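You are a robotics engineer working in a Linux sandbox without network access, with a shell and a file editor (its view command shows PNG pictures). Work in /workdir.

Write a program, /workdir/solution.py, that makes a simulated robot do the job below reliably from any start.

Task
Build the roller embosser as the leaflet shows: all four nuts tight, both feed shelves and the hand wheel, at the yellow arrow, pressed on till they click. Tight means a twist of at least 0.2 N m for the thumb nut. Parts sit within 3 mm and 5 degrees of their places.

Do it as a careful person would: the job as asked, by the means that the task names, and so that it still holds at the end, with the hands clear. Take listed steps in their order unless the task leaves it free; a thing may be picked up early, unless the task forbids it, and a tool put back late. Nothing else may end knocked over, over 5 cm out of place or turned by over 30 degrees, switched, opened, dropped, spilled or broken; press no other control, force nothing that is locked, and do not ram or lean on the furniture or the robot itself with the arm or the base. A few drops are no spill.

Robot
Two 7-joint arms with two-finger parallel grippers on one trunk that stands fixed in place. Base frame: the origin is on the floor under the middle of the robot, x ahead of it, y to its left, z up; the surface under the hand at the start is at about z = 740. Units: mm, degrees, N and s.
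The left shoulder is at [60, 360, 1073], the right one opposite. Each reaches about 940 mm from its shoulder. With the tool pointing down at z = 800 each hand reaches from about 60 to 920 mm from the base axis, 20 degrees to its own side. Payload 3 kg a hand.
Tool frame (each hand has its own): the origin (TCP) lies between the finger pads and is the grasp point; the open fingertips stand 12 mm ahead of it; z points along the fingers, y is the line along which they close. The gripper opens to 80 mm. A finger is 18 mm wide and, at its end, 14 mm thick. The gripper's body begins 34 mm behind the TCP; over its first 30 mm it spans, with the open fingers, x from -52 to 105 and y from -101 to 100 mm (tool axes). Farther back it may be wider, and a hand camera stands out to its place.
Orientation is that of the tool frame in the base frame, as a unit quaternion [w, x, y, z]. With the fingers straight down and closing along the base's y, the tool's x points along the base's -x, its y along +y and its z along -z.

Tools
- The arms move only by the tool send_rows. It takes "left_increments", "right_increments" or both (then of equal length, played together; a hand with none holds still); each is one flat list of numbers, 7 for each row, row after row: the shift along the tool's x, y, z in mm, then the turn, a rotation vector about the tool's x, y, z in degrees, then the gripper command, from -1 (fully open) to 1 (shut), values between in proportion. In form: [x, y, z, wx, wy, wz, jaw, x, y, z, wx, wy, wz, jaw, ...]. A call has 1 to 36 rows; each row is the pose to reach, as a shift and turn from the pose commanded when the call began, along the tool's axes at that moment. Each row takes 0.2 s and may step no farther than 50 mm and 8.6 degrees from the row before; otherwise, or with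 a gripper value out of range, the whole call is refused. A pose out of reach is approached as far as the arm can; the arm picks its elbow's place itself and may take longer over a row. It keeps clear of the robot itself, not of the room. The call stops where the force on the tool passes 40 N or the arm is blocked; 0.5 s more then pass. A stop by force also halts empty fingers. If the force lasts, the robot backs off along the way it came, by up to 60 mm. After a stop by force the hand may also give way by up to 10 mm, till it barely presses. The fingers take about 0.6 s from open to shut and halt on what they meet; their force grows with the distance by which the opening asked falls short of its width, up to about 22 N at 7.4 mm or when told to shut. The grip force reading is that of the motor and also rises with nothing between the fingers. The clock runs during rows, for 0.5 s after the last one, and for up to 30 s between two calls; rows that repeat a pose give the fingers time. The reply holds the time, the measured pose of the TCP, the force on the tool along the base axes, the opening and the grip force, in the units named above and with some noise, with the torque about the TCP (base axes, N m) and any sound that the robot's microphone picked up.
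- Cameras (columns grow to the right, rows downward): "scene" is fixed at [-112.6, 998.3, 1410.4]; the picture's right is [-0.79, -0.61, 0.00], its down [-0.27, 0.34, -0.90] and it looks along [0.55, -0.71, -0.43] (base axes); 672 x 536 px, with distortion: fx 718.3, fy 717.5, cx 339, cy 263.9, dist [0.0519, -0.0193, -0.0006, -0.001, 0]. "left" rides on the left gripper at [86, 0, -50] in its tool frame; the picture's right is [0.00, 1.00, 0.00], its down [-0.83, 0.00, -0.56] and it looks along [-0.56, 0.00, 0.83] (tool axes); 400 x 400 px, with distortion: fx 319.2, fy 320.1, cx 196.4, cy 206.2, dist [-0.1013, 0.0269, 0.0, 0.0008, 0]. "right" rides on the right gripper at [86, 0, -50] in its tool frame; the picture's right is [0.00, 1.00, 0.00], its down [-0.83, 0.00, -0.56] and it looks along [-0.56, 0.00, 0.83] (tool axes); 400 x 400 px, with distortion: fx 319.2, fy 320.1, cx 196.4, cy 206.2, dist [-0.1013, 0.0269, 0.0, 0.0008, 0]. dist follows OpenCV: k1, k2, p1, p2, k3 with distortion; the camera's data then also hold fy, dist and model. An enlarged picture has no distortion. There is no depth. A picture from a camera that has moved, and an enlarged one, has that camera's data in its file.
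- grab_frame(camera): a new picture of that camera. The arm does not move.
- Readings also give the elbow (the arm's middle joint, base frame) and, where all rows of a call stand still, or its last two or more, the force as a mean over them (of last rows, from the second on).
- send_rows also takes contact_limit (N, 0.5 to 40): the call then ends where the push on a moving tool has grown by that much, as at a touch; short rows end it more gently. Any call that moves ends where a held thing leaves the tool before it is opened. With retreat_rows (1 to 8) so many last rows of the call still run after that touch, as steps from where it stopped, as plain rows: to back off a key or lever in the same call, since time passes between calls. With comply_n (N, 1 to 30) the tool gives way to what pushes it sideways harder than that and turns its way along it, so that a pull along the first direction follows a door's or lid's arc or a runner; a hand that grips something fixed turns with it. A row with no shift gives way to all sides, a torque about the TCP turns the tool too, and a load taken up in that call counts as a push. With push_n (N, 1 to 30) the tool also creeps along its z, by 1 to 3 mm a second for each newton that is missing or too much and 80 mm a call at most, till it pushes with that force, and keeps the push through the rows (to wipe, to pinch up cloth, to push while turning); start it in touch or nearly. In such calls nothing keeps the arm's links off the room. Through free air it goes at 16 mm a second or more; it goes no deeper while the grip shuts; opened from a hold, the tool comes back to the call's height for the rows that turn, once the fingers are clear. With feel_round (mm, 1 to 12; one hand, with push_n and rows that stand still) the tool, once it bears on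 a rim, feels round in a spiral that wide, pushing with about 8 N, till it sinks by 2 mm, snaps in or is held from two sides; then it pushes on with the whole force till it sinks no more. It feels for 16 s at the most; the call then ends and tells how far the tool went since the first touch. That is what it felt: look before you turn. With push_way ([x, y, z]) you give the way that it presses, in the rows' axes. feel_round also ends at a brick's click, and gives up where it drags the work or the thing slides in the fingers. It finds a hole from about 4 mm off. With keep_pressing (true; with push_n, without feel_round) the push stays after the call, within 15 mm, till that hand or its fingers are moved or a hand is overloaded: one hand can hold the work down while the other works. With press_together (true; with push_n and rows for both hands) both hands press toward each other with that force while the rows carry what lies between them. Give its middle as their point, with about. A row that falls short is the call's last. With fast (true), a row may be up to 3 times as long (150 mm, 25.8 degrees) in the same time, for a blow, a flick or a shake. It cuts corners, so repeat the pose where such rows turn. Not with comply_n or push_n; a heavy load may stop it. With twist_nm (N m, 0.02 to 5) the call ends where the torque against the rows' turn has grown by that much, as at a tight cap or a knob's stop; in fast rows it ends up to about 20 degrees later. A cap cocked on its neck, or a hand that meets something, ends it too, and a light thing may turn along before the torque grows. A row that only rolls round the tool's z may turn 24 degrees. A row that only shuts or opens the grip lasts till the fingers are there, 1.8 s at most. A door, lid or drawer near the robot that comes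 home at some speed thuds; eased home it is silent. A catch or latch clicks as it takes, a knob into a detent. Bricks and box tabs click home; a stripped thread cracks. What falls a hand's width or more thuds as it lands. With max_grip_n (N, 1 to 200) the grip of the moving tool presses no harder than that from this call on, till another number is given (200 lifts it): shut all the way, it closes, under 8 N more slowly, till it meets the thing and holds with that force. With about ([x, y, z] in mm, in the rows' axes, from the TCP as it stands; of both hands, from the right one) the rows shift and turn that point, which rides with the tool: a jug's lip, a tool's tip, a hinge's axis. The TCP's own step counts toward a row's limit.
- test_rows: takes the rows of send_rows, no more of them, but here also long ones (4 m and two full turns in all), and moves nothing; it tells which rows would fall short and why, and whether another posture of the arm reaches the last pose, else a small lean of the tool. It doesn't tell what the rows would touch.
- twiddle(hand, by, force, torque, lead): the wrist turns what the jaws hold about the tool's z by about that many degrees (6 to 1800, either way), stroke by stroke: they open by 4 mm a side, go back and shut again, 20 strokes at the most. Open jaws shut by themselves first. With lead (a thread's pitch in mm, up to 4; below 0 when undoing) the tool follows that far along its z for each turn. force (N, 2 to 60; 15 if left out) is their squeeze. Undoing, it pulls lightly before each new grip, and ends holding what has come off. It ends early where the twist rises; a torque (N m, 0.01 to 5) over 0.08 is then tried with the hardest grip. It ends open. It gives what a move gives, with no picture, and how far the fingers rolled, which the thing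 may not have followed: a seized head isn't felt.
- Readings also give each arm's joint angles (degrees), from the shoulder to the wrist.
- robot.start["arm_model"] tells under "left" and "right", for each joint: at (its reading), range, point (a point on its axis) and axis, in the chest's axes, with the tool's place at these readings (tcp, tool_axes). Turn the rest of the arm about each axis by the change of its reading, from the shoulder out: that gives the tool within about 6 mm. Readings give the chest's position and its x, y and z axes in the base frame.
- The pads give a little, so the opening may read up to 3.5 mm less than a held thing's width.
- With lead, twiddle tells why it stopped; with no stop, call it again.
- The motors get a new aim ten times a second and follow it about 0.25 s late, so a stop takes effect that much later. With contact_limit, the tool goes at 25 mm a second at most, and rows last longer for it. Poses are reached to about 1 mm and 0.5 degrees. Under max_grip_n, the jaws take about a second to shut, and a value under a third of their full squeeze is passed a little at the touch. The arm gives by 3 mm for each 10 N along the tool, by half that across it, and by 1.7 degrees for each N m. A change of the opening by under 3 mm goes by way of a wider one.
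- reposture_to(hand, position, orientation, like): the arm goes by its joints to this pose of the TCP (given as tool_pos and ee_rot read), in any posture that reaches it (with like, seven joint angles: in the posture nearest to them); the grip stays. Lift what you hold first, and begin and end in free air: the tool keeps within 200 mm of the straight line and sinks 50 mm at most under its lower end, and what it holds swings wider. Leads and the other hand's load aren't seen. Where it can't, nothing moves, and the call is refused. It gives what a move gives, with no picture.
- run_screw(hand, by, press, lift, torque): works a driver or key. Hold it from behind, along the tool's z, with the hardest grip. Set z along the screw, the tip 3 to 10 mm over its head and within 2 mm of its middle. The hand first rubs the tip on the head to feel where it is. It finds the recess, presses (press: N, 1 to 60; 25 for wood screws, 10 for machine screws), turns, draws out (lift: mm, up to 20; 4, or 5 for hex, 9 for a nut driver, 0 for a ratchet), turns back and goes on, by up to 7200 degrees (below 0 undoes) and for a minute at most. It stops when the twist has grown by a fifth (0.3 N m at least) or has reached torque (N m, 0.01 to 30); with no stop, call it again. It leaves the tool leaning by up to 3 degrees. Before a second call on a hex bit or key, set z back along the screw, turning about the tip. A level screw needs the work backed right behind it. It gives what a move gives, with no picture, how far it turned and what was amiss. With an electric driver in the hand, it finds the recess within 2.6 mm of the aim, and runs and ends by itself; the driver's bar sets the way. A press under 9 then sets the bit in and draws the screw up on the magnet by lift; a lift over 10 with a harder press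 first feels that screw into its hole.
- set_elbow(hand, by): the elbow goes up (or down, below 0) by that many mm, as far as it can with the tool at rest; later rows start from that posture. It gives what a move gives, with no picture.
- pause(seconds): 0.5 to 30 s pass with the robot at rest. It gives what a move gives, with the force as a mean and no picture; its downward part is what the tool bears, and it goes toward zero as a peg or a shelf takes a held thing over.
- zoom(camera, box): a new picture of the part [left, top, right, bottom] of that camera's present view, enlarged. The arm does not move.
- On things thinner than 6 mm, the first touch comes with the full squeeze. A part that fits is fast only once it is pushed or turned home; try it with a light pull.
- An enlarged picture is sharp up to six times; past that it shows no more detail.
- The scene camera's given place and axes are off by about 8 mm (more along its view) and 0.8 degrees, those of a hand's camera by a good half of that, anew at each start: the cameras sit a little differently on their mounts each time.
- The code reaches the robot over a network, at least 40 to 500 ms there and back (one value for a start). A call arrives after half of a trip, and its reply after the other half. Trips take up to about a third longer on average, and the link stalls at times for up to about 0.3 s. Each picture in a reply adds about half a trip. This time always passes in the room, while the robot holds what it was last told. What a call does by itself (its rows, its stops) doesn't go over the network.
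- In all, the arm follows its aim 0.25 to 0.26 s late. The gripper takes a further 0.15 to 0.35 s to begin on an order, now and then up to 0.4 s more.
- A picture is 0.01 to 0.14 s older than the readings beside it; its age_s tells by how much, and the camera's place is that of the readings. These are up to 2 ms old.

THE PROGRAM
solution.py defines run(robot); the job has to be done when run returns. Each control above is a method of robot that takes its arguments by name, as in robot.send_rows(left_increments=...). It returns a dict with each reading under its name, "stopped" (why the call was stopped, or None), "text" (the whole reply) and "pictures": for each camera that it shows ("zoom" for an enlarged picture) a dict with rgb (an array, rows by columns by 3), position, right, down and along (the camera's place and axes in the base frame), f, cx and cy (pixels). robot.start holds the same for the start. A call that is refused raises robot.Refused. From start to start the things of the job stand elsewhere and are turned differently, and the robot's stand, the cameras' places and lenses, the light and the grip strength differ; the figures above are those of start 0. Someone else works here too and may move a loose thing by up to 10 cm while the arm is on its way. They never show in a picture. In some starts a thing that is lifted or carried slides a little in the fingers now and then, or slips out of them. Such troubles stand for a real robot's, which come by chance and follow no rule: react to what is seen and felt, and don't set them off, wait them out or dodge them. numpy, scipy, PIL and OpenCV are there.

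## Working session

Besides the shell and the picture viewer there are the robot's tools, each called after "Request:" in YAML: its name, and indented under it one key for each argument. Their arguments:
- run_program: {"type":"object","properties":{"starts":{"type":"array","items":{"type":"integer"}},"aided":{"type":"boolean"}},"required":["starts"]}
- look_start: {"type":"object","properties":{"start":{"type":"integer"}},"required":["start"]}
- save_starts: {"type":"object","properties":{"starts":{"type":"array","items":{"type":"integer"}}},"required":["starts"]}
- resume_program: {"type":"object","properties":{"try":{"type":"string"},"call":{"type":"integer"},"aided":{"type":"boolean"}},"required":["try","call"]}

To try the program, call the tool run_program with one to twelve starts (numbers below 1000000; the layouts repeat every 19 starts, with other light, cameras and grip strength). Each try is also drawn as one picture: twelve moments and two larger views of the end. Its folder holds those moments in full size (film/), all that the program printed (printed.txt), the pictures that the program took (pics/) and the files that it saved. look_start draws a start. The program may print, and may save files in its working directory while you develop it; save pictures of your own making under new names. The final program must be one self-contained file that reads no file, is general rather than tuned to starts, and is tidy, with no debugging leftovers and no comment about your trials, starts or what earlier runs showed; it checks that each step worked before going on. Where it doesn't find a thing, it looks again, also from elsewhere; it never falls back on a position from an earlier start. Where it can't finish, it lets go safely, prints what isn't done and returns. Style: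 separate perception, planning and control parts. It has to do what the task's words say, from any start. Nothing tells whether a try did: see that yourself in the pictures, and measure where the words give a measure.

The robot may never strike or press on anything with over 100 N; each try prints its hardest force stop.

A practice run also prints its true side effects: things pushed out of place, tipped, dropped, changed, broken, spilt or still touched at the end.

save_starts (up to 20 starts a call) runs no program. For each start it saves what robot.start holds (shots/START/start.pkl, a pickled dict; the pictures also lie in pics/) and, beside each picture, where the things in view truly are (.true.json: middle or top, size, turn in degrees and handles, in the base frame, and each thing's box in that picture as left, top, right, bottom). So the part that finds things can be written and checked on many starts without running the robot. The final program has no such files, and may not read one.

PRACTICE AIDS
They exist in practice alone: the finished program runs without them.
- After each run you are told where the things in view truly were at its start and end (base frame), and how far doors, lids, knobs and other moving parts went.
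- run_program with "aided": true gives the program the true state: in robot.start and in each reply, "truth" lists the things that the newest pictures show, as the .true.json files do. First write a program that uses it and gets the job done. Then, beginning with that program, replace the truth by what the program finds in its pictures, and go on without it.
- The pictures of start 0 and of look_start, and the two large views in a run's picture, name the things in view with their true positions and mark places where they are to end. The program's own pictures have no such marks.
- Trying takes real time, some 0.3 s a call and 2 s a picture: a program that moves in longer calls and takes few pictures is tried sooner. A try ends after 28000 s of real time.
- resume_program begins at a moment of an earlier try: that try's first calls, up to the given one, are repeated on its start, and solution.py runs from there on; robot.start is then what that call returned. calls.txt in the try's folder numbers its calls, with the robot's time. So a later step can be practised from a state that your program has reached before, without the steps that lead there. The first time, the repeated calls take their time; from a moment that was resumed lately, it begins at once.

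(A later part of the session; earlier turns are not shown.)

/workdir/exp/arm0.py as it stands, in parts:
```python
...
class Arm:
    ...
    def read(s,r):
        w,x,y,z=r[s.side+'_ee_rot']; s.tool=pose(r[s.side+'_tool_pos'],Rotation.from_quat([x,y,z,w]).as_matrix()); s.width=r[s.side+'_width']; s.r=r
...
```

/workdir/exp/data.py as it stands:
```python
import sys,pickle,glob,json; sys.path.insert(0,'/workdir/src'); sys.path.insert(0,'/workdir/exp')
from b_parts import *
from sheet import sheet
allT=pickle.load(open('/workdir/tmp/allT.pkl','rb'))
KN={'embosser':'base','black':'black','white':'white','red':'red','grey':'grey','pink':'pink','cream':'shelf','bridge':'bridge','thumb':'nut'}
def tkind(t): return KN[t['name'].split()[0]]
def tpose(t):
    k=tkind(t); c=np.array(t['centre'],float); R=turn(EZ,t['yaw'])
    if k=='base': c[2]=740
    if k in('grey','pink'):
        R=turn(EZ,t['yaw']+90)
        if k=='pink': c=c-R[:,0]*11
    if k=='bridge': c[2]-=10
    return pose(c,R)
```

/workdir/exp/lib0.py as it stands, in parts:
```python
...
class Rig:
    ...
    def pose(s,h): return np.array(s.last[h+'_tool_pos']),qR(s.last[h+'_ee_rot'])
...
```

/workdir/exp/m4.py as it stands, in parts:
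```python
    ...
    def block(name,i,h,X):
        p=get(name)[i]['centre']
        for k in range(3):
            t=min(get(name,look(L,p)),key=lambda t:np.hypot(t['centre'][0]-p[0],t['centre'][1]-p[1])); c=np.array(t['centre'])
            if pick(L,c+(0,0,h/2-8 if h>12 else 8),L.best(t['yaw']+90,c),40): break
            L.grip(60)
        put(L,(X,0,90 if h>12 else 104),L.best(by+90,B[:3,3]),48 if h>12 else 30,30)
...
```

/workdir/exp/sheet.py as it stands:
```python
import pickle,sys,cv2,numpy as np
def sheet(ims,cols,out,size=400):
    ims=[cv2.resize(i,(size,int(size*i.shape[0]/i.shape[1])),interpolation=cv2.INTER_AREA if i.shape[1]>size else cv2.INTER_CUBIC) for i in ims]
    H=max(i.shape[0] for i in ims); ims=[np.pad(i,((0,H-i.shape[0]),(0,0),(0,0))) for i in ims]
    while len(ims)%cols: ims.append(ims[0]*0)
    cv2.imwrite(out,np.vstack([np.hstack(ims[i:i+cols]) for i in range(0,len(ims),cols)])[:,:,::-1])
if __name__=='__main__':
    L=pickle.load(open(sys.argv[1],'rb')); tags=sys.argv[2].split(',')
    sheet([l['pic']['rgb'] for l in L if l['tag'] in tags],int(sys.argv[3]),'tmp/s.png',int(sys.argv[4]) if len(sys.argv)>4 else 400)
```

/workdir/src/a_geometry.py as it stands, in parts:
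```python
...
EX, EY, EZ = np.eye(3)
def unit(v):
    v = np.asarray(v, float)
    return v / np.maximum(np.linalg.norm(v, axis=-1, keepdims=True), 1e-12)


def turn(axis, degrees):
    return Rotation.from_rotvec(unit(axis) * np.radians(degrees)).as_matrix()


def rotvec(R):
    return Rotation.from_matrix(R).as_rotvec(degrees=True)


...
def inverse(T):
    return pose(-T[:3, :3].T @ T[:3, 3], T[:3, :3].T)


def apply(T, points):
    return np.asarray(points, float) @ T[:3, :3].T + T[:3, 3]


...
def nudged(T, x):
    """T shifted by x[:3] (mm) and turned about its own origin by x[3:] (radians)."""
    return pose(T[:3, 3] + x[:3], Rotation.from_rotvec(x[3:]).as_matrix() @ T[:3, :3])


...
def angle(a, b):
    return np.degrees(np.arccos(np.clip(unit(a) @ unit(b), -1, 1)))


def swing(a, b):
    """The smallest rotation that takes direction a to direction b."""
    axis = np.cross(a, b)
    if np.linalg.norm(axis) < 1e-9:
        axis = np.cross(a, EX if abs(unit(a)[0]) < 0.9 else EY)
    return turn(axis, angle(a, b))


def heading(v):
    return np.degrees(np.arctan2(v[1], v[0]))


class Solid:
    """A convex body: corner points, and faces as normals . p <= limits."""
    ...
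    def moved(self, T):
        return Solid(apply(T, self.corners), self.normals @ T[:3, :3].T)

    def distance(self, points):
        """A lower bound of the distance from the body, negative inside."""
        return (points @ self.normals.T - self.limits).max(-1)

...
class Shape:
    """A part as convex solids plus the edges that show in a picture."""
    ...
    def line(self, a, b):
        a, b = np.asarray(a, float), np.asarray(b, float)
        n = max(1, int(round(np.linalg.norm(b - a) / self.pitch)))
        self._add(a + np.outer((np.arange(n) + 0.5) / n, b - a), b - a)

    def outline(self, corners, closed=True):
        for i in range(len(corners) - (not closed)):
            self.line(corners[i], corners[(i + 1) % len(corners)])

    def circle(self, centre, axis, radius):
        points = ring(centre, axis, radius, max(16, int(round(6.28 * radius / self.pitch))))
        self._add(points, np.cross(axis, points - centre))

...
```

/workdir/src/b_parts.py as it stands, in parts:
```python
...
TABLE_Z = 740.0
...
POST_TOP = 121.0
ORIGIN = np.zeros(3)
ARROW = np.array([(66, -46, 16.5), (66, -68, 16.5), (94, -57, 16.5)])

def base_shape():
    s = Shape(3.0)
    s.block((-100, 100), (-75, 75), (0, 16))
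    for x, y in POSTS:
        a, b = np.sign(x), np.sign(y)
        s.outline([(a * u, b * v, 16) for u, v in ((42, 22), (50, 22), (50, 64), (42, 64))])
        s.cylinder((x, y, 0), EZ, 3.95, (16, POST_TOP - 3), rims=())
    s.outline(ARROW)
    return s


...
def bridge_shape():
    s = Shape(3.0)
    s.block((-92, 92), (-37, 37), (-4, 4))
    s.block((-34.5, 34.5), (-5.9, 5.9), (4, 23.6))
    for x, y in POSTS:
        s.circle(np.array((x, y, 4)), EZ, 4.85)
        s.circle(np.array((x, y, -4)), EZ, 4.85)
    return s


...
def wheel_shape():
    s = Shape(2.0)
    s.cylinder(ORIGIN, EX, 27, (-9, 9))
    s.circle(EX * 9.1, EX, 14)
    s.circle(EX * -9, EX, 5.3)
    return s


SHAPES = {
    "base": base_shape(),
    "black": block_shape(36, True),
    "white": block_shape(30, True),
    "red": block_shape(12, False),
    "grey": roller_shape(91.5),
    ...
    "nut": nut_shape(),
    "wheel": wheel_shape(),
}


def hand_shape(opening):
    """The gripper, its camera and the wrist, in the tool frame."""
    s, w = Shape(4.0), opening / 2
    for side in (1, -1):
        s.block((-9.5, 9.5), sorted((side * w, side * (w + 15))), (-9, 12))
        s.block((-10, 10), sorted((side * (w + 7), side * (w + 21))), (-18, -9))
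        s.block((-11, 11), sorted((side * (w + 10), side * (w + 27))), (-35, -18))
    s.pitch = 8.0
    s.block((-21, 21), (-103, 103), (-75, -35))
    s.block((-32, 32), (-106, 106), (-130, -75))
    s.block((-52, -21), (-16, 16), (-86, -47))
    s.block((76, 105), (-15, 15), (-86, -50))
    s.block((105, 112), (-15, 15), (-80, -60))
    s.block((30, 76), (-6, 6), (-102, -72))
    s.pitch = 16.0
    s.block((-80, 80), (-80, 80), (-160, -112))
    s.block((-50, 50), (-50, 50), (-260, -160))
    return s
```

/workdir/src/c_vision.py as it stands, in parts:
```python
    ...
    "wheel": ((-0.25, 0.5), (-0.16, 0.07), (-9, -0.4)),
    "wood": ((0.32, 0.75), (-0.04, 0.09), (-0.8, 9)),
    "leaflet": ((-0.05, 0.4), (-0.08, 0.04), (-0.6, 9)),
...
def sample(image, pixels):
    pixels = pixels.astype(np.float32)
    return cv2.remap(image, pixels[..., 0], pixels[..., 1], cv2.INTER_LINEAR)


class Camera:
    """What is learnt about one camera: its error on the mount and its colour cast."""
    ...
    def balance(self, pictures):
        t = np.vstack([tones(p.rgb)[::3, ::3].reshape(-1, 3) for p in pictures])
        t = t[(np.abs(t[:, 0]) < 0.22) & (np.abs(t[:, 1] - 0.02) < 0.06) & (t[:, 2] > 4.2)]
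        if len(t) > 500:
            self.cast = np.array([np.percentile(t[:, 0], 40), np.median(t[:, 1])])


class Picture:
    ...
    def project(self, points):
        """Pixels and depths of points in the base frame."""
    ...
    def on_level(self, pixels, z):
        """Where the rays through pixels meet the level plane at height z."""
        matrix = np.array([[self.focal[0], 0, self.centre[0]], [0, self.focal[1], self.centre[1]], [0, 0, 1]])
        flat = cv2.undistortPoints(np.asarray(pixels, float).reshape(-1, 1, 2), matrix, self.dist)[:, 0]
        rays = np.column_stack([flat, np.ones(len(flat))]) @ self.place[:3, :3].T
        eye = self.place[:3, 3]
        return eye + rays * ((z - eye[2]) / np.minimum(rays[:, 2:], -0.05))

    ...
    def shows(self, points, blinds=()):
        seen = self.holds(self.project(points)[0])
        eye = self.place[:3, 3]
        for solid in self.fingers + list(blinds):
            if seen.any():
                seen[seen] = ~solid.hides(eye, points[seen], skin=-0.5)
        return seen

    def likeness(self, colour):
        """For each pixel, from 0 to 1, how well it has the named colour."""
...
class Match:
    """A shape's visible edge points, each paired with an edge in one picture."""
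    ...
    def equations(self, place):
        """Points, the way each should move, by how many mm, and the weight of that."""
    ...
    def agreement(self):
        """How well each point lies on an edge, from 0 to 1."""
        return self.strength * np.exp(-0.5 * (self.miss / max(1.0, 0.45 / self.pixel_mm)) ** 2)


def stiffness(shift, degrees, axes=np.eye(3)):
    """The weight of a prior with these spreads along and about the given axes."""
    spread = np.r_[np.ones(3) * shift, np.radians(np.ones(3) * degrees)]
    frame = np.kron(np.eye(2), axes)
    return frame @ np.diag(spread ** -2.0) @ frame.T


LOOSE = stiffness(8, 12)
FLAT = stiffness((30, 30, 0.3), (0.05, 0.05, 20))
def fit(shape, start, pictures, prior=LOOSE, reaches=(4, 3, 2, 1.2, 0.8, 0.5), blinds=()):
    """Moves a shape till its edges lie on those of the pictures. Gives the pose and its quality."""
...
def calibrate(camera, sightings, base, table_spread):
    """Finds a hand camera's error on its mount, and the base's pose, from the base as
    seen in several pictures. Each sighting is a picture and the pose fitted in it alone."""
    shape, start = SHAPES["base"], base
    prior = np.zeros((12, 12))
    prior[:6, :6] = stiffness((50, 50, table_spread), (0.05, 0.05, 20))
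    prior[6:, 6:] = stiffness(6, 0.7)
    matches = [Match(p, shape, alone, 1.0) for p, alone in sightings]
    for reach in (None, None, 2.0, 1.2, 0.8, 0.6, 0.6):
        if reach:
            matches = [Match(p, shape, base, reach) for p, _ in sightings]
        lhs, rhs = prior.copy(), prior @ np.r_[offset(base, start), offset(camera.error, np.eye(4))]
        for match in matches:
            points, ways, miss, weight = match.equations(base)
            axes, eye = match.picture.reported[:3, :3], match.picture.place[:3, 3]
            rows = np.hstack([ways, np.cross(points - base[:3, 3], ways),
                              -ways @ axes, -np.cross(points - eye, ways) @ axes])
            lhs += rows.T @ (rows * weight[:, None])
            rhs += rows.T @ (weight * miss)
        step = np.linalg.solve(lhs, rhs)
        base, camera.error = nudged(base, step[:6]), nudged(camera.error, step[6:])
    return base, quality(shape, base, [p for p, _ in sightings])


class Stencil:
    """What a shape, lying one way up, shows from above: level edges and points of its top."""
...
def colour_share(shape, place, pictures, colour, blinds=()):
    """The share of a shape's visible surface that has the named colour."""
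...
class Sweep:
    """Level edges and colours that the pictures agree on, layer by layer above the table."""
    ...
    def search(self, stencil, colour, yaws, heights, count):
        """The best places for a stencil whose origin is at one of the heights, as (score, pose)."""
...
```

Request:
run_program:
  starts: [4,11]
  aided: true

```text
start 4: the program ran to its end; ended at 240 s after 140 calls; force stops 0; side effects: em wheel is still touched; picture: runs/016_start4/film.png
truly, at the start (base frame, mm): embosser base middle [490.0, -100.0, 800.0], turned -90.0 degrees; black foot block middle [722.0, 293.0, 758.0], turned -78.0 degrees; white bearing block middle [553.0, 344.0, 755.0], turned 2.0 degrees; red pressure block middle [602.0, 238.0, 754.0], turned 97.0 degrees; black foot block middle [637.0, -20.0, 758.0], turned -150.0 degrees; white bearing block middle [392.0, 54.0, 763.0], turned -23.0 degrees; red pressure block middle [460.0, 211.0, 754.0], turned -170.0 degrees; grey rubber roller middle [360.0, -364.0, 767.0], turned 177.0 degrees; pink star roller middle [425.0, -379.0, 767.0], turned 177.0 degrees; bridge plate middle [593.0, -377.0, 762.0], turned -93.0 degrees; cream feed shelf middle [384.0, 375.0, 773.0], turned -18.0 degrees; cream feed shelf middle [362.0, 156.0, 781.0], turned -85.0 degrees; thumb nut middle [689.0, 211.0, 748.0], turned -64.0 degrees; thumb nut middle [620.0, 134.0, 756.0], turned -25.0 degrees; thumb nut middle [579.0, 78.0, 756.0], turned -24.0 degrees; thumb nut middle [442.0, 75.0, 756.0], turned 90.0 degrees
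truly, at the end (base frame, mm): embosser base middle [490.0, -100.0, 800.0], turned -90.0 degrees; white bearing block middle [475.0, -310.0, 763.0], turned 32.0 degrees; red pressure block middle [602.0, 238.0, 754.0], turned 97.0 degrees; black foot block middle [491.0, -20.0, 776.0], turned 90.0 degrees; white bearing block middle [490.0, -19.0, 811.0], turned -90.0 degrees; red pressure block middle [460.0, 211.0, 754.0], turned -170.0 degrees; grey rubber roller middle [490.0, -101.0, 780.0], turned 133.0 degrees; pink star roller middle [488.0, -110.0, 810.0], turned 130.0 degrees; bridge plate middle [593.0, -377.0, 762.0], turned -93.0 degrees; cream feed shelf middle [384.0, 375.0, 773.0], turned -18.0 degrees; cream feed shelf middle [362.0, 156.0, 781.0], turned -85.0 degrees; thumb nut middle [579.0, 78.0, 756.0], turned -24.0 degrees; thumb nut middle [442.0, 75.0, 756.0], turned 90.0 degrees; black hand wheel middle [490.0, -200.0, 823.0], turned -100.0 degrees; roller board middle [486.0, -371.0, 754.0], turned -93.0 degrees; roller embosser leaflet middle [818.0, -87.0, 873.0], turned -92.0 degrees
 lifted 19.9 None put [220.7 455.4  98.6] [None] [221.  455.6   1. ] [   0.2    0.  -175.6]
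 lifted 19.9 None put [ 0.6  1.2 47.7] [None] [1.5 0.9 0.8] [0.  0.  0.2]
 lifted 29.6 None put [ 0.3 -1.5 29.6] [None] [ 0.7 -1.7  0.7] [ 0.2 -0.  -0.2]
 lifted 19.8 None put [ 0.7 -2.3 52.1] [880.9, 880.9, 880.9] [ 0.8 -2.5 50.9] [-0.5 -0.3 -0.1]
 lifted 19.9 None put [-0.4  0.9 47.7] [None] [0.3 0.8 0.6] [ 0.1  0.2 -0. ]
 lifted 29.5 None put [-0.3  0.3 28.7] [None] [-0.2  0.5  0.5] [ 0.3 -0.  -0.2]
None
53.4
[([490.0, -100.0, 800.0], -90.0), ([490.0, -111.0, 810.0], 142.0)]
[120.5   0.5  80.2] [ 4.2 -0.7 -0.4] [];[120.    0.9  80. ] [ 5.  -0.  -0.8] [];[119.2   0.6  80.2] [7.9 0.6 0. ] [];[117.7   0.2  80.7] [ 8.4 -0.6  0.1] [];[117.1   0.5  80.7] [ 8.9 -0.3  2.6] [];[115.5   0.6  81.2] [ 8.3 -0.1  2.1] [];[112.9   0.6  81.7] [ 6.9 -0.1  2.5] [];[112.2   0.4  81.6] [7.9 0.8 2.4] [];[111.2   0.4  81.6] [ 6.5 -0.   1.9] [];[109.3  -0.2  82. ] [8.3 0.1 1.9] [];[106.6  -0.3  81.9] [ 5.2 -0.6  1.7] [];[105.9  -0.   82.1] [ 5.4 -0.3  2.7] [];[103.3  -0.4  81.7] [4.5 0.1 1.7] [];[101.6  -0.2  82.1] [ 4.4 -0.3  3. ] [];[1.005e+02 1.000e-01 8.200e+01] [3.6 1.5 2.2] [];[97.5  0.2 82.1] [4.1 0.1 2.5] [];[([490.0, -100.0, 800.0], -90.0), ([488.0, -110.0, 810.0], 130.0)]

start 11: the program ran to its end; ended at 237 s after 149 calls; force stops 0; side effects: em wheel is still touched; picture: runs/016_start11/film.png
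truly, at the start (base frame, mm): embosser base middle [472.0, -105.0, 800.0], turned -90.0 degrees; black foot block middle [446.0, 349.0, 758.0], turned -115.0 degrees; white bearing block middle [608.0, -73.0, 755.0], turned -22.0 degrees; red pressure block middle [740.0, 140.0, 746.0], turned -166.0 degrees; black foot block middle [588.0, 354.0, 758.0], turned -78.0 degrees; white bearing block middle [589.0, 114.0, 763.0], turned -11.0 degrees; red pressure block middle [452.0, 130.0, 754.0], turned -8.0 degrees; grey rubber roller middle [363.0, -354.0, 767.0], turned 172.0 degrees; pink star roller middle [426.0, -375.0, 767.0], turned 172.0 degrees; bridge plate middle [594.0, -387.0, 762.0], turned -98.0 degrees; cream feed shelf middle [357.0, 213.0, 777.0], turned -169.0 degrees; cream feed shelf middle [336.0, -67.0, 773.0], turned -73.0 degrees; thumb nut middle [634.0, 10.0, 748.0], turned -86.0 degrees; thumb nut middle [528.0, 14.0, 752.0], turned -9.0 degrees; thumb nut middle [501.0, 191.0, 756.0], turned 125.0 degrees; thumb nut middle [378.0, 141.0, 756.0], turned -102.0 degrees
truly, at the end (base frame, mm): embosser base middle [472.0, -87.0, 800.0], turned -90.0 degrees; black foot block middle [497.0, -287.0, 758.0], turned -174.0 degrees; white bearing block middle [471.0, -167.0, 802.0], turned -90.0 degrees; red pressure block middle [740.0, 140.0, 746.0], turned -166.0 degrees; black foot block middle [472.0, -6.0, 776.0], turned 90.0 degrees; white bearing block middle [472.0, -6.0, 811.0], turned -90.0 degrees; red pressure block middle [452.0, 130.0, 754.0], turned -8.0 degrees; grey rubber roller middle [471.0, -87.0, 780.0], turned 141.0 degrees; pink star roller middle [472.0, -96.0, 816.0], turned 164.0 degrees; bridge plate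 middle [592.0, -387.0, 762.0], turned -98.0 degrees; cream feed shelf middle [357.0, 213.0, 777.0], turned -169.0 degrees; cream feed shelf middle [336.0, -67.0, 773.0], turned -73.0 degrees; thumb nut middle [634.0, 10.0, 748.0], turned -86.0 degrees; thumb nut middle [528.0, 21.0, 752.0], turned 0.0 degrees; thumb nut middle [501.0, 191.0, 756.0], turned 125.0 degrees; thumb nut middle [378.0, 141.0, 756.0], turned -102.0 degrees
 lifted 19.9 None put [-0.9 -3.1 59.5] [886.5, 886.5, 886.4] [ 1.1 -3.8 56.4] [-0.2 -0.6  0.1]
 lifted 19.9 None put [-1.2  0.1 48.7] [None] [-0.6  0.5  0.6] [-0.2 -0.2  0.2]
 lifted 29.4 None put [-1.2 -0.1 29.4] [None] [-1.1  0.1  1.1] [ 0.5 -0.2  0.2]
 lifted 19.6 None put [ 0.7 -0.1 47.4] [None] [1.2 0.1 0.2] [ 0.  0. -0.]
 lifted 19.7 None put [-0.1  0.9 45.6] [867.4, 867.4, 866.9] [ 0.1  0.8 36.9] [-0.1  0.3  0.1]
 lifted 29.3 None put [ 0.4 -1.4 30.7] [None] [ 0.7 -0.9  1.5] [0.2 0.1 0.2]
None
53.0
[([472.0, -105.0, 800.0], -90.0), ([472.0, -117.0, 816.0], 165.0)]
[125.4  -1.6  80.9] [ 1.8  0.2 -0.2] [];[124.9  -1.6  81.6] [ 5.7  0.3 -0.1] [];[124.7  -1.6  81.4] [ 7.4  0.3 -1.6] [];[124.5  -1.3  81.3] [13.7 -1.1 -0.3] [];[122.7  -1.9  81.4] [13.8  0.4 -0.8] [];[121.3  -1.3  81.5] [13.4  0.3 -0.5] [];[119.1  -2.1  81.4] [13.3 -0.5 -0.8] [];[117.8  -1.9  82.4] [11.6 -0.8 -0.6] [];[117.7  -2.   82.4] [13.5  0.5 -0.2] [];[115.3  -2.6  82.4] [12.3  0.8  0.2] [];[114.4  -2.5  82.4] [12.4 -0.3 -1. ] [];[113.3  -2.8  82.4] [11.8 -0.2 -1.4] [];[111.4  -3.1  82.2] [11.4  0.7 -1.1] [];[109.5  -2.7  82.9] [12.7  0.1 -0.7] [];[108.6  -2.6  83. ] [13.2  0.6 -0.1] [];[106.3  -1.7  82.7] [12.1 -0.5  0. ] [];[([472.0, -87.0, 800.0], -90.0), ([472.0, -96.0, 816.0], 164.0)]
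```

```bash
cd /workdir
grep -n "def run" -A25 runs/007_start0/solution.py | cut -c1-200; python exp/sheet.py runs/007_start14/log.pkl survey 4 400
```

```text
78:def run(robot):
79-    g=Rig2(robot); b=[t for t in robot.start['truth'] if 'base' in t['name']][0]['centre']; bx,by=b[:2]; B=(bx,by,760)
80-    for h in ('left','right','scene'): g.log.append(dict(tag='start',hand=h,pic=robot.start['pictures'][h],truth=robot.start['truth']))
81-    both(g,dict(left=((450,by+350,740),430,0,25),right=(B,400,0,25)))
82-    both(g,dict(left=((700,by+370,740),430,0,12),right=(B,360,70,10)))
83-    both(g,dict(left=((560,by+300,740),450,30,0),right=(B,360,-20,-5)))
84-    both(g,dict(left=(B,360,20,-5),right=((560,by-300,740),450,-30,0)))
85-    both(g,dict(left=(B,360,-70,10),right=((700,by-330,740),430,0,12)))
86-    both(g,dict(left=(B,400,0,25),right=((450,by-330,740),430,0,25)))
87-    g.save()
```

View /workdir/tmp/s.png

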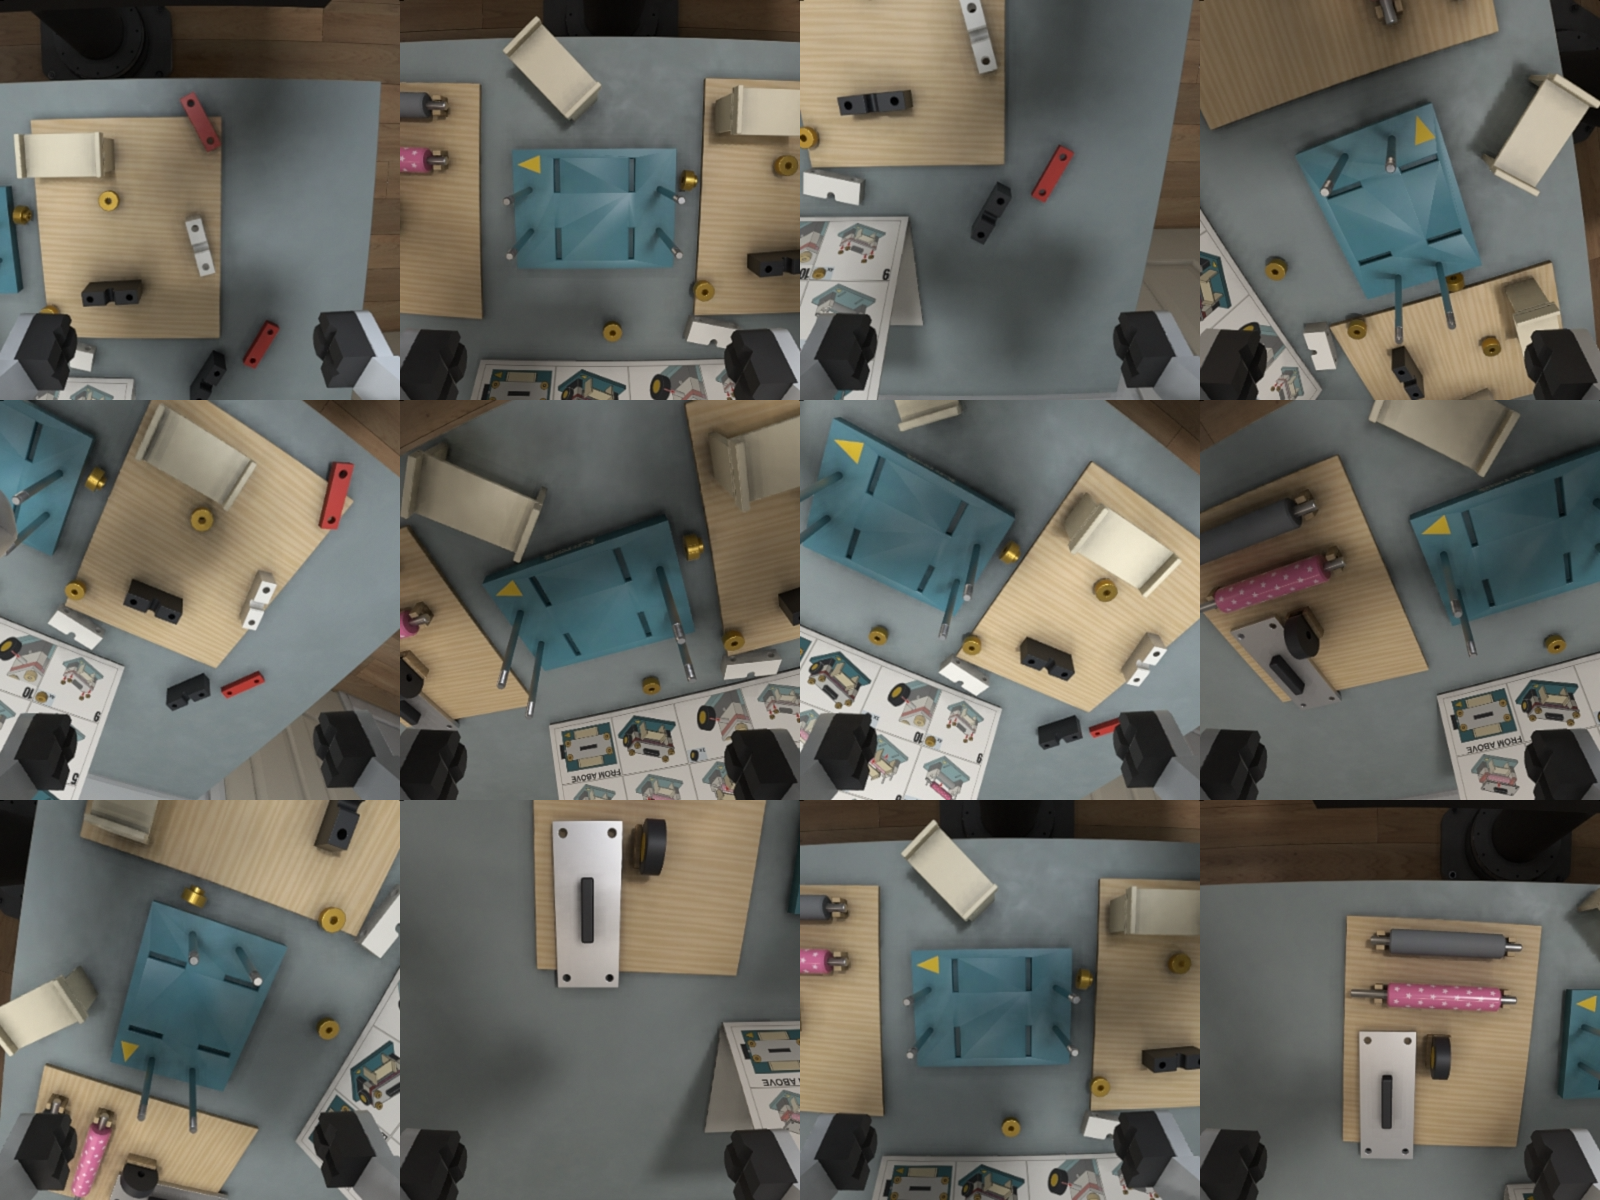

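```bash
cd /workdir && python - <<'E'
s=open('src/b_parts.py').read()
s=s.replace("ARROW = np.array([(66, -46, 16.5), (66, -68, 16.5), (94, -57, 16.5)])","PLATE_TOP = 17.5\nARROW = np.array([(66, -46, 18.1), (66, -68.2, 18.1), (94.3, -57.1, 18.1)])")
s=s.replace("(-75, 75), (0, 16))","(-75, 75), (1.3, PLATE_TOP))").replace("(a * u, b * v, 16)","(a * u, b * v, PLATE_TOP)").replace("3.95, (16, POST_TOP - 3), rims=())","3.9, (PLATE_TOP, POST_TOP - 4), rims=())\n        s.circle(np.array((x, y, POST_TOP - 0.2)), EZ, 2.95)")
open('src/b_parts.py','w').write(s)
s=open('src/c_vision.py').read()
s=s.replace("        for match in matches:\n            points, ways, miss, weight = match.equations(base)","        for match in (m for m in matches if m.count):\n            points, ways, miss, weight = match.equations(base)")
open('src/c_vision.py','w').write(s)
E
cat > exp/t_cal.py <<'E'
from data import *
from c_vision import *
import time
NOM=pose((86,0,-50),np.c_[[0,1,0],[-.8268,0,-.5625],[-.5625,0,.8268]])
def mkpic(d,cam,op=80):
    p=Picture(d,cam); tool=p.reported@inverse(NOM); p.fingers=[s.moved(tool) for s in hand_shape(op).solids[:6]]; return p
def overlay(p,items,z=2):
    im=cv2.resize(p.rgb,None,fx=z,fy=z,interpolation=cv2.INTER_CUBIC)
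    for sh,X in items:
        m=Match(p,sh,X,.6)
        if m.count:
            for u,w in zip(p.project(apply(X,m.local))[0],m.agreement()): cv2.circle(im,tuple(int(round(((x+.5)*z-.5)*8)) for x in u),7,(0,255,0) if w>.4 else (255,0,0),-1,cv2.LINE_AA,3)
    return im
def arrow(p,X):
    return sample(p.likeness('nut'),p.project(apply(X,(ARROW+2*ARROW.mean(0))/3))[0][None]).mean()
def load(s):
    L=pickle.load(open(f'/workdir/runs/007_start{s}/log.pkl','rb')); cams={'left':Camera(),'right':Camera()}; P={h:[mkpic(l['pic'],cams[h]) for l in L if l['tag']=='survey' and l['hand']==h] for h in cams}
    tb=tpose([t for t in allT[s] if tkind(t)=='base'][0]); st=Stencil(SHAPES['base'],np.eye(3))
    for h in cams:
        cams[h].balance(P[h]); sight=[]; t=time.time()
        for p in (P[h][:3] if h=='right' else P[h][3:]):
            c=Sweep([p],tb[:3,3]-40,tb[:3,3]+40); F=c.search(st,'base',np.arange(0,360,3),[740],2)
            F=[fit(SHAPES['base'],f[1],[p],stiffness(8,(.5,.5,5)))+(f[0],) for f in F]; F.sort(key=lambda f:-f[1])
            X=F[0][0]; X2=X@pose(R=turn(EZ,180)); 
            if __name__=='__main__': print([(round(f[1],2),round(f[2],2),round(heading(f[0][:,0]))) for f in F],arrow(p,X),arrow(p,X2))
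            if arrow(p,X2)>arrow(p,X): X=X2
            if F and F[0][1]>.5 and arrow(p,X)>.4: sight.append((p,X))
        b0=pose((*sight[0][1][:2,3],740),turn(EZ,heading(sight[0][1][:,0])))
        b,q=calibrate(cams[h],sight,b0,1.0)
        if __name__=='__main__': print(s,h,cams[h].cast.round(2),b[:3,3].round(2),round(heading(b[:,0]),2),tb[:3,3],round(q,2),cams[h].error[:3,3].round(2),rotvec(cams[h].error[:3,:3]).round(2),round(time.time()-t,1))
    return P,b
if __name__=='__main__':
    for s in (0,2,6,14): P,b=load(s)
E
cd exp && python t_cal.py
```

```text
[(0.82, 0.16, 86), (0.24, 0.15, 176)] 0.0 0.0
[(0.82, 0.43, -94), (0.24, 0.2, 86)] 1.0 0.0
[(0.9, 0.49, -94), (0.25, 0.21, -94)] 1.0 0.0
0 left [-0.03  0.04] [579.79 -55.91 740.08] -94.37 [580. -56. 740.] 0.86 [0.65 2.12 3.58] [ 0.22 -0.19 -0.03] 0.7
[(0.81, 0.45, -95), (0.29, 0.2, 85)] 1.0 0.0
[(0.74, 0.4, -95), (0.27, 0.23, 86)] 1.0 0.0
[(0.73, 0.33, -95), (0.25, 0.18, 86)] 1.0 0.0
0 right [-0.01  0.05] [581.   -56.05 739.21] -94.31 [580. -56. 740.] 0.76 [ 1.55 -0.71 -5.62] [ 0.31  0.06 -0.27] 0.8
[(0.78, 0.38, -90), (0.29, 0.23, 90)] 1.0 0.0
[(0.78, 0.48, -90), (0.37, 0.25, 90)] 1.0 0.0
[(0.8, 0.53, -90), (0.27, 0.23, 90)] 1.0 0.0
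2 left [0.07 0.04] [ 4.9028e+02 -1.7000e-01  7.3925e+02] -90.13 [490.   0. 740.] 0.78 [-2.49 -2.82  3.9 ] [ 0.14 -0.12  0.16] 0.7
[(0.78, 0.49, -91), (0.29, 0.22, 89)] 1.0 0.0
[(0.76, 0.42, -90), (0.25, 0.22, 90)] 1.0 0.0
[(0.72, 0.35, -90), (0.28, 0.21, 90)] 1.0 0.0
2 right [0.14 0.03] [4.8886e+02 2.5000e-01 7.4047e+02] -90.2 [490.   0. 740.] 0.75 [2.24 1.78 6.3 ] [-0.06 -0.29 -0.35] 0.7
[(0.81, 0.45, 15), (0.29, 0.19, -165)] 1.0 0.0
[(0.83, 0.49, 15), (0.25, 0.2, -165)] 1.0 0.0
[(0.83, 0.49, 15), (0.32, 0.21, 105)] 1.0 0.0
6 left [0.07 0.05] [502.69 -56.77 740.02] 14.94 [503. -58. 740.] 0.82 [ 0.84 -2.32 -1.97] [-0.02  0.51  0.09] 0.6
[(0.79, 0.47, 15), (0.28, 0.2, -75)] 1.0 0.0
[(0.75, 0.46, 15), (0.23, 0.2, 15)] 1.0 0.0
[(0.72, 0.31, 15), (0.19, 0.18, -75)] 1.0 0.0
6 right [0.07 0.04] [501.96 -58.71 739.81] 14.92 [503. -58. 740.] 0.75 [ 0.53 -0.51 -1.33] [ 0.06 -0.08 -0.  ] 0.6
[(0.81, 0.44, -90), (0.24, 0.22, -90)] 1.0 0.0
[(0.77, 0.5, -89), (0.35, 0.22, 90)] 1.0 0.0
[(0.83, 0.51, -89), (0.32, 0.22, -89)] 1.0 0.0
14 left [-0.07  0.03] [491.86 -50.61 739.69] -89.82 [492. -51. 740.] 0.8 [ 0.58 -2.07 -2.28] [-0.13  0.35  0.51] 0.7
[(0.83, 0.48, -90), (0.32, 0.21, -90)] 1.0 0.0
[(0.77, 0.38, -90), (0.25, 0.2, -90)] 1.0 0.0
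[(0.78, 0.28, 90), (0.3, 0.18, -90)] 0.0 1.0
14 right [-0.01  0.03] [493.56 -50.19 739.75] -89.71 [492. -51. 740.] 0.8 [ 1.22 -2.74  7.09] [ 0.46 -0.01  0.08] 0.9
```

```bash
cd /workdir/exp && python m_base.py 2>&1 | tail -14; grep -n "def both" -A16 ../runs/007_start0/solution.py | cut -c1-220
```

```text
right [-0.18  0.31  0.11] [ 0.   -0.    0.01]
right [ 0.02 -0.07 -0.52] [0.   0.   0.02]
right [0.21 0.12 0.13] [-0.   -0.   -0.01]
right [0.42 0.46 0.4 ] [ 0.    0.   -0.03]
right [-0.21  0.41  0.36] [-0.   -0.    0.03]
right [-0.08  0.07  0.01] [0.   0.   0.03]
right [-0.01 -0.08 -0.19] [ 0.   -0.   -0.04]
left [-0.07 -0.06  0.01] [ 0.    0.   -0.01]
left [-0.14 -0.2  -0.24] [ 0.  0. -0.]
left [ 0.24 -0.66  0.31] [ 0.   -0.    0.04]
left [ 0.22 -1.03  0.64] [ 0.    0.   -0.03]
left [-0.81 -0.14  0.04] [ 0.   -0.   -0.04]
left [-0.   -0.01 -0.09] [0.   0.   0.03]
left [ 0.01  0.05 -0.19] [ 0.   -0.   -0.04]
68:def both(g,goals,settle=3):
69-    plan={}
70-    for h,(T,dist,yaw,tilt) in goals.items():
71-        R=Rz(yaw)@Ry(tilt)@D; p=np.array(T)-R@(CAM+ALONG*dist); p0,R0=g.pose(h)
72-        plan[h]=(R0.T@(p-p0),Rot.from_matrix(R0.T@R).as_rotvec(degrees=True),p)
73-    n=int(max(max(1,np.ceil(np.linalg.norm(d)/48),np.ceil(np.linalg.norm(w)/8.4)) for d,w,p in plan.values()))
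74-    r=g.r.send_rows(**{h+'_increments':[float(x) for i in range(1,n+1+settle) for x in list(d*min(i,n)/n)+list(w*min(i,n)/n)+[-1]] for h,(d,w,p) in plan.items()}); g.last=r
75-    for h in plan:
76-        if r['stopped'] or np.linalg.norm(g.pose(h)[0]-plan[h][2])>4: print('short',h,goals[h],plan[h][2].round(),g.pose(h)[0],r['stopped'])
77-        g.snap(h,'survey')
78-def run(robot):
79-    g=Rig2(robot); b=[t for t in robot.start['truth'] if 'base' in t['name']][0]['centre']; bx,by=b[:2]; B=(bx,by,760)
80-    for h in ('left','right','scene'): g.log.append(dict(tag='start',hand=h,pic=robot.start['pictures'][h],truth=robot.start['truth']))
81-    both(g,dict(left=((450,by+350,740),430,0,25),right=(B,400,0,25)))
82-    both(g,dict(left=((700,by+370,740),430,0,12),right=(B,360,70,10)))
83-    both(g,dict(left=((560,by+300,740),450,30,0),right=(B,360,-20,-5)))
84-    both(g,dict(left=(B,360,20,-5),right=((560,by-300,740),450,-30,0)))
```

```bash
cd /workdir/exp && cat > m_leaf.py <<'E'
from t_cal import *
P,b=load(14)
print('left',P['left'][1].on_level([(107,217),(122,325)],742).round(1))
print('right',P['right'][4].on_level([(324,222),(306,332)],742).round(1))
print('boardL',P['left'][0].on_level([(32,121),(221,117),(220,337),(50,338)],748).round(1),P['left'][2].on_level([(217,267)],748).round(1))
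print('boardR',P['right'][5].on_level([(147,116),(341,127),(311,346),(143,341)],748).round(1))
ims=[]
for s in (14,4,8):
    st=pickle.load(open(f'/workdir/shots/{s}/start.pkl','rb')); ims.append(st['pictures']['scene']['rgb'])
ims.append(cv2.resize(P['right'][4].rgb[200:360,240:400],(536,536),interpolation=cv2.INTER_CUBIC))
sheet(ims,2,'/workdir/tmp/s.png',672)
E
python m_leaf.py
```

```text
left [[712.7 202.6 742. ]
 [903.4 203.5 742. ]]
right [[ 713.6 -210.5  742. ]
 [ 904.7 -211.3  742. ]]
boardL [[331.7  88.3 748. ]
 [331.  334.8 748. ]
 [638.3 335.6 748. ]
 [641.4  84.7 748. ]] [[636.6 335.2 748. ]]
boardR [[ 327.7 -439.7  748. ]
 [ 340.1 -192.2  748. ]
 [ 645.9 -213.2  748. ]
 [ 635.2 -454.2  748. ]]
```

View /workdir/tmp/s.png

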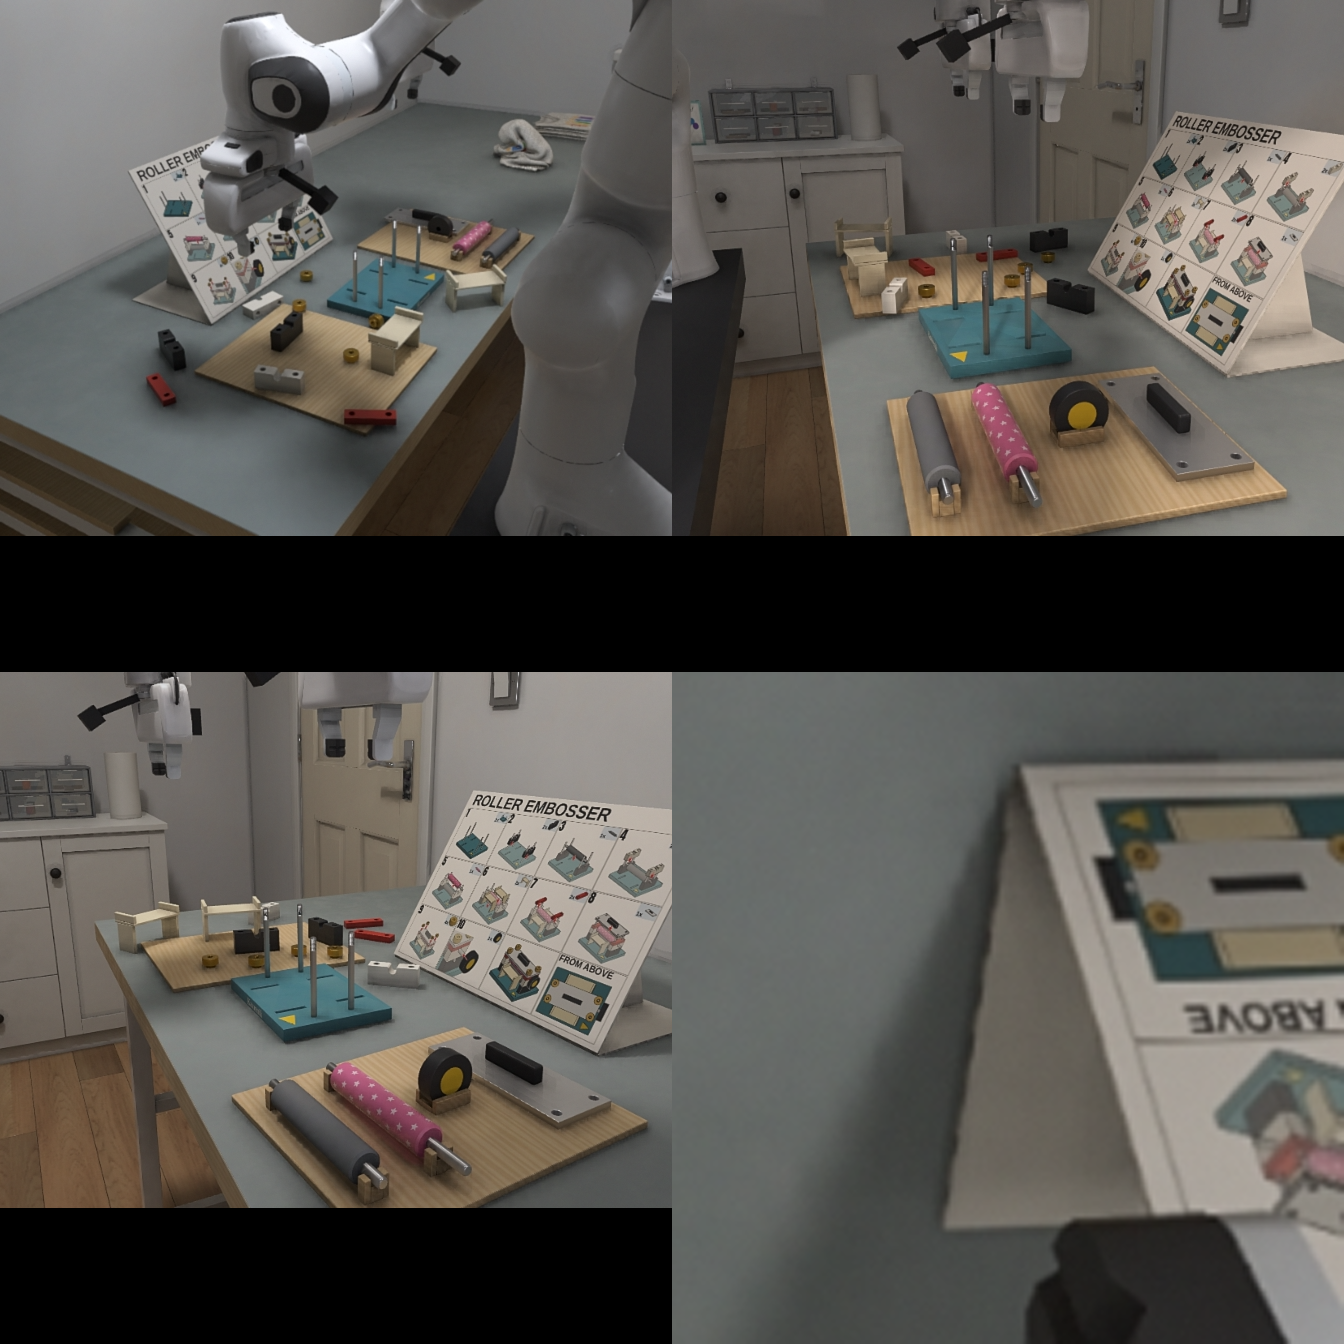

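```bash
cd /workdir
python - <<'E'
s=open('src/b_parts.py').read()
s=s.replace("s.block((-34.5, 34.5), (-5.9, 5.9), (4, 23.6))","s.block((-34.7, 34.7), (-6.5, 6.5), (4, 23.7))")
s=s.replace('''SHAPES = {
''','''def board_shape():
    s = Shape(8.0)
    s.block((-155, 155), (-125, 125), (-4, 4))
    return s


def leaflet_shape():
    """A card that leans back from its front edge, with the room under it."""
    s, w = Shape(8.0), 207
    s.outline([(0, w, 2), (0, -w, 2), (186, -w, 266), (186, w, 266)])
    for y in (w, -w):
        s.line((0, y, 2), (191, y, 2))
    s.solids.append(Solid([(x, y, z) for y in (w, -w) for x, z in ((-1, 0), (191, 0), (191, 266), (186, 266))],
                          [EX, EY, -EY, EZ, -EZ, unit((-266, 0, 187))]))
    return s


SHAPES = {
''').replace('''    "wheel": wheel_shape(),
}
''','''    "wheel": wheel_shape(),
    "board": board_shape(),
    "leaflet": leaflet_shape(),
}
KIT = {"black": 2, "grey": 1, "white": 2, "pink": 1, "shelf": 2, "red": 2, "bridge": 1, "nut": 4, "wheel": 1}

# The ways a thing can lie: the axis of its own that points up, and the turn
# about the vertical after which it looks the same. The usual way comes first.
BLOCK_RESTS = [(EZ, 180), (EX, 360), (-EZ, 180), (EY, 360)]
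RESTS = {
    "base": [(EZ, 360)],
    "board": [(EZ, 180)],
    "leaflet": [(EZ, 360)],
    "black": BLOCK_RESTS,
    "white": BLOCK_RESTS,
    "red": [(EZ, 180), (EX, 180), (unit((1, 0, 1.5)), 360)],
    "grey": [(EZ, 180)],
    "pink": [(EZ, 360)],
    "shelf": [(EZ, 180), (EY, 360), (-EZ, 180), (EX, 360)],
    "bridge": [(EZ, 180), (EY, 360), (unit((0, 0.67, -1)), 360)],
    "nut": [(EZ, 1), (EX, 360), (unit((1, 0, 0.9)), 360), (-EZ, 1), (unit((1, 0, -0.9)), 360)],
    "wheel": [(EZ, 360), (EX, 1), (-EX, 1)],
}
''')
open('src/b_parts.py','w').write(s)
s=open('src/c_vision.py').read()
s=s.replace('"wood": (','"board": (')
open('src/c_vision.py','w').write(s)
E
cat > src/d_finding.py <<'E'
from c_vision import *  # module


class Thing:
    """Something on the table, with its pose and how well the pictures bear it out."""

    def __init__(self, kind, place, score=1.0):
        self.kind, self.place, self.score = kind, place, score
        self.shape = SHAPES[kind]
        self.solids = [s.moved(place) for s in self.shape.solids]
        self.middle = place[:3, 3]

    def overlaps(self, other, depth=3.0):
        for a, b in ((self, other), (other, self)):
            points = np.vstack([apply(a.place, a.shape.points), [s.middle for s in a.solids]])
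            if any((s.distance(points) < -min(depth, 0.3 * s.radius)).any() for s in b.solids):
                return True
        return False


def solids_of(things):
    return [s for thing in things for s in thing.solids]


STENCILS = {kind: [Stencil(SHAPES[kind], swing(up, EZ)) for up, _ in ways] for kind, ways in RESTS.items()}


def best_views(pictures, point, count=4):
    """The pictures that show a point from nearest."""
    showing = [p for p in pictures if p.shows(point[None])[0]]
    return sorted(showing, key=lambda p: np.linalg.norm(p.place[:3, 3] - point) / p.focal[0])[:count]


def examine(kind, guess, pictures, others):
    """Fits a thing near a guess of its pose, lying level or a little askew."""
    shape = SHAPES[kind]
    if kind in ("board", "leaflet"):
        blinds, starts, prior = solids_of(others), [guess], FLAT
    else:
        pictures = best_views(pictures, guess[:3, 3])
        blinds = [s for s in solids_of(others) if s.distance(guess[:3, 3]) < 120]
        starts, prior = [guess], LOOSE
    place, score = fit(shape, guess, pictures, prior, blinds=blinds)
    if 0.25 < score < 0.6 and prior is LOOSE:
        for axis in (EX, EY, -EX, -EY):
            other = fit(shape, nudged(guess, np.r_[0, 0, 0, 0.2 * axis]), pictures, prior, blinds=blinds)
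            if other[1] > score + 0.02:
                place, score = other
    return Thing(kind, place, score * colour_share(shape, place, pictures, kind, blinds) ** 0.5)


def candidates(kind, sweep, pictures, others, count, ways=slice(None)):
    """Fitted poses for things of a kind, from the best places of a sweep."""
    found = []
    for stencil, (_, period) in list(zip(STENCILS[kind], RESTS[kind]))[ways]:
        size = np.linalg.norm(stencil.points[:, :2], axis=1).max()
        yaws = np.linspace(0, period, int(np.ceil(period / min(15, 220 / size))), endpoint=False)
        floors = {"board": [0], "leaflet": [0], "grey": [0, 8, 12], "pink": [0, 8, 12]}.get(kind, [0, 4, 8])
        for _, guess in sweep.search(stencil, kind, yaws, TABLE_Z + stencil.rise + np.array(floors), count):
            if not any(s.distance(guess[:3, 3]) < -2 for s in solids_of(others)):
                found.append(examine(kind, guess, pictures, others))
    return found
E
cat > exp/t_det.py <<'E'
from t_cal import *
from d_finding import *
for s in (0,2,6,14):
    P,b=load(s); pics=P['left']+P['right']; t=time.time(); sw=Sweep(pics,(230,-560),(950,560)); known=[Thing('base',b)]
    for k in ('leaflet','board',*KIT):
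        t=time.time(); C=sorted(candidates(k,sw,pics,known[:2],KIT.get(k,2)+2),key=lambda c:-c.score); tr=[np.array(tpose(x)[:3,3]) for x in allT[s] if tkind(x)==k]
        U=[]
        for c in C:
            if all(np.linalg.norm(c.middle-u.middle)>15 for u in U): U.append(c)
        print(s,k,round(time.time()-t,1),[(round(c.score,2),int(angle(c.place[:3,2],EZ)),round(min(np.linalg.norm(c.middle-x) for x in tr),1) if tr else c.middle.round().tolist()) for c in U[:KIT.get(k,2)+1]])
        if k=='leaflet': known.append(U[0])
E
cd exp && python t_det.py 2>&1 | sed 's/np.float64//g'
```

```text
0 leaflet 2.7 [(0.26, 0, [381.0, -97.0, 739.0]), (0.25, 0, [381.0, -122.0, 739.0]), (0.22, 0, [381.0, -164.0, 739.0])]
0 board 2.0 [(0.67, 0, [584.0, 210.0, 743.0]), (0.54, 0, [590.0, -311.0, 744.0]), (0.41, 0, [535.0, 210.0, 744.0])]
0 black 11.5 [(0.73, 0, (0.9)), (0.66, 0, (1.7)), (0.51, 83, (592.9))]
0 grey 1.9 [(0.6, 1, (1.9)), (0.44, 4, (28.5))]
0 white 3.3 [(0.68, 1, (1.7)), (0.62, 0, (1.8)), (0.57, 71, (584.5))]
0 pink 1.5 [(0.56, 2, (2.0)), (0.53, 2, (22.1))]
Traceback (most recent call last):
  File "/workdir/exp/t_det.py", line 6, in <module>
    t=time.time(); C=sorted(candidates(k,sw,pics,known[:2],KIT.get(k,2)+2),key=lambda c:-c.score); tr=[np.array(tpose(x)[:3,3]) for x in allT[s] if tkind(x)==k]
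                            ~~~~~~~~~~^^^^^^^^^^^^^^^^^^^^^^^^^^^^^^^^^^^^
  File "/workdir/src/d_finding.py", line 56, in candidates
    size = np.linalg.norm(stencil.points[:, :2], axis=1).max()
ValueError: zero-size array to reduction operation maximum which has no identity
```

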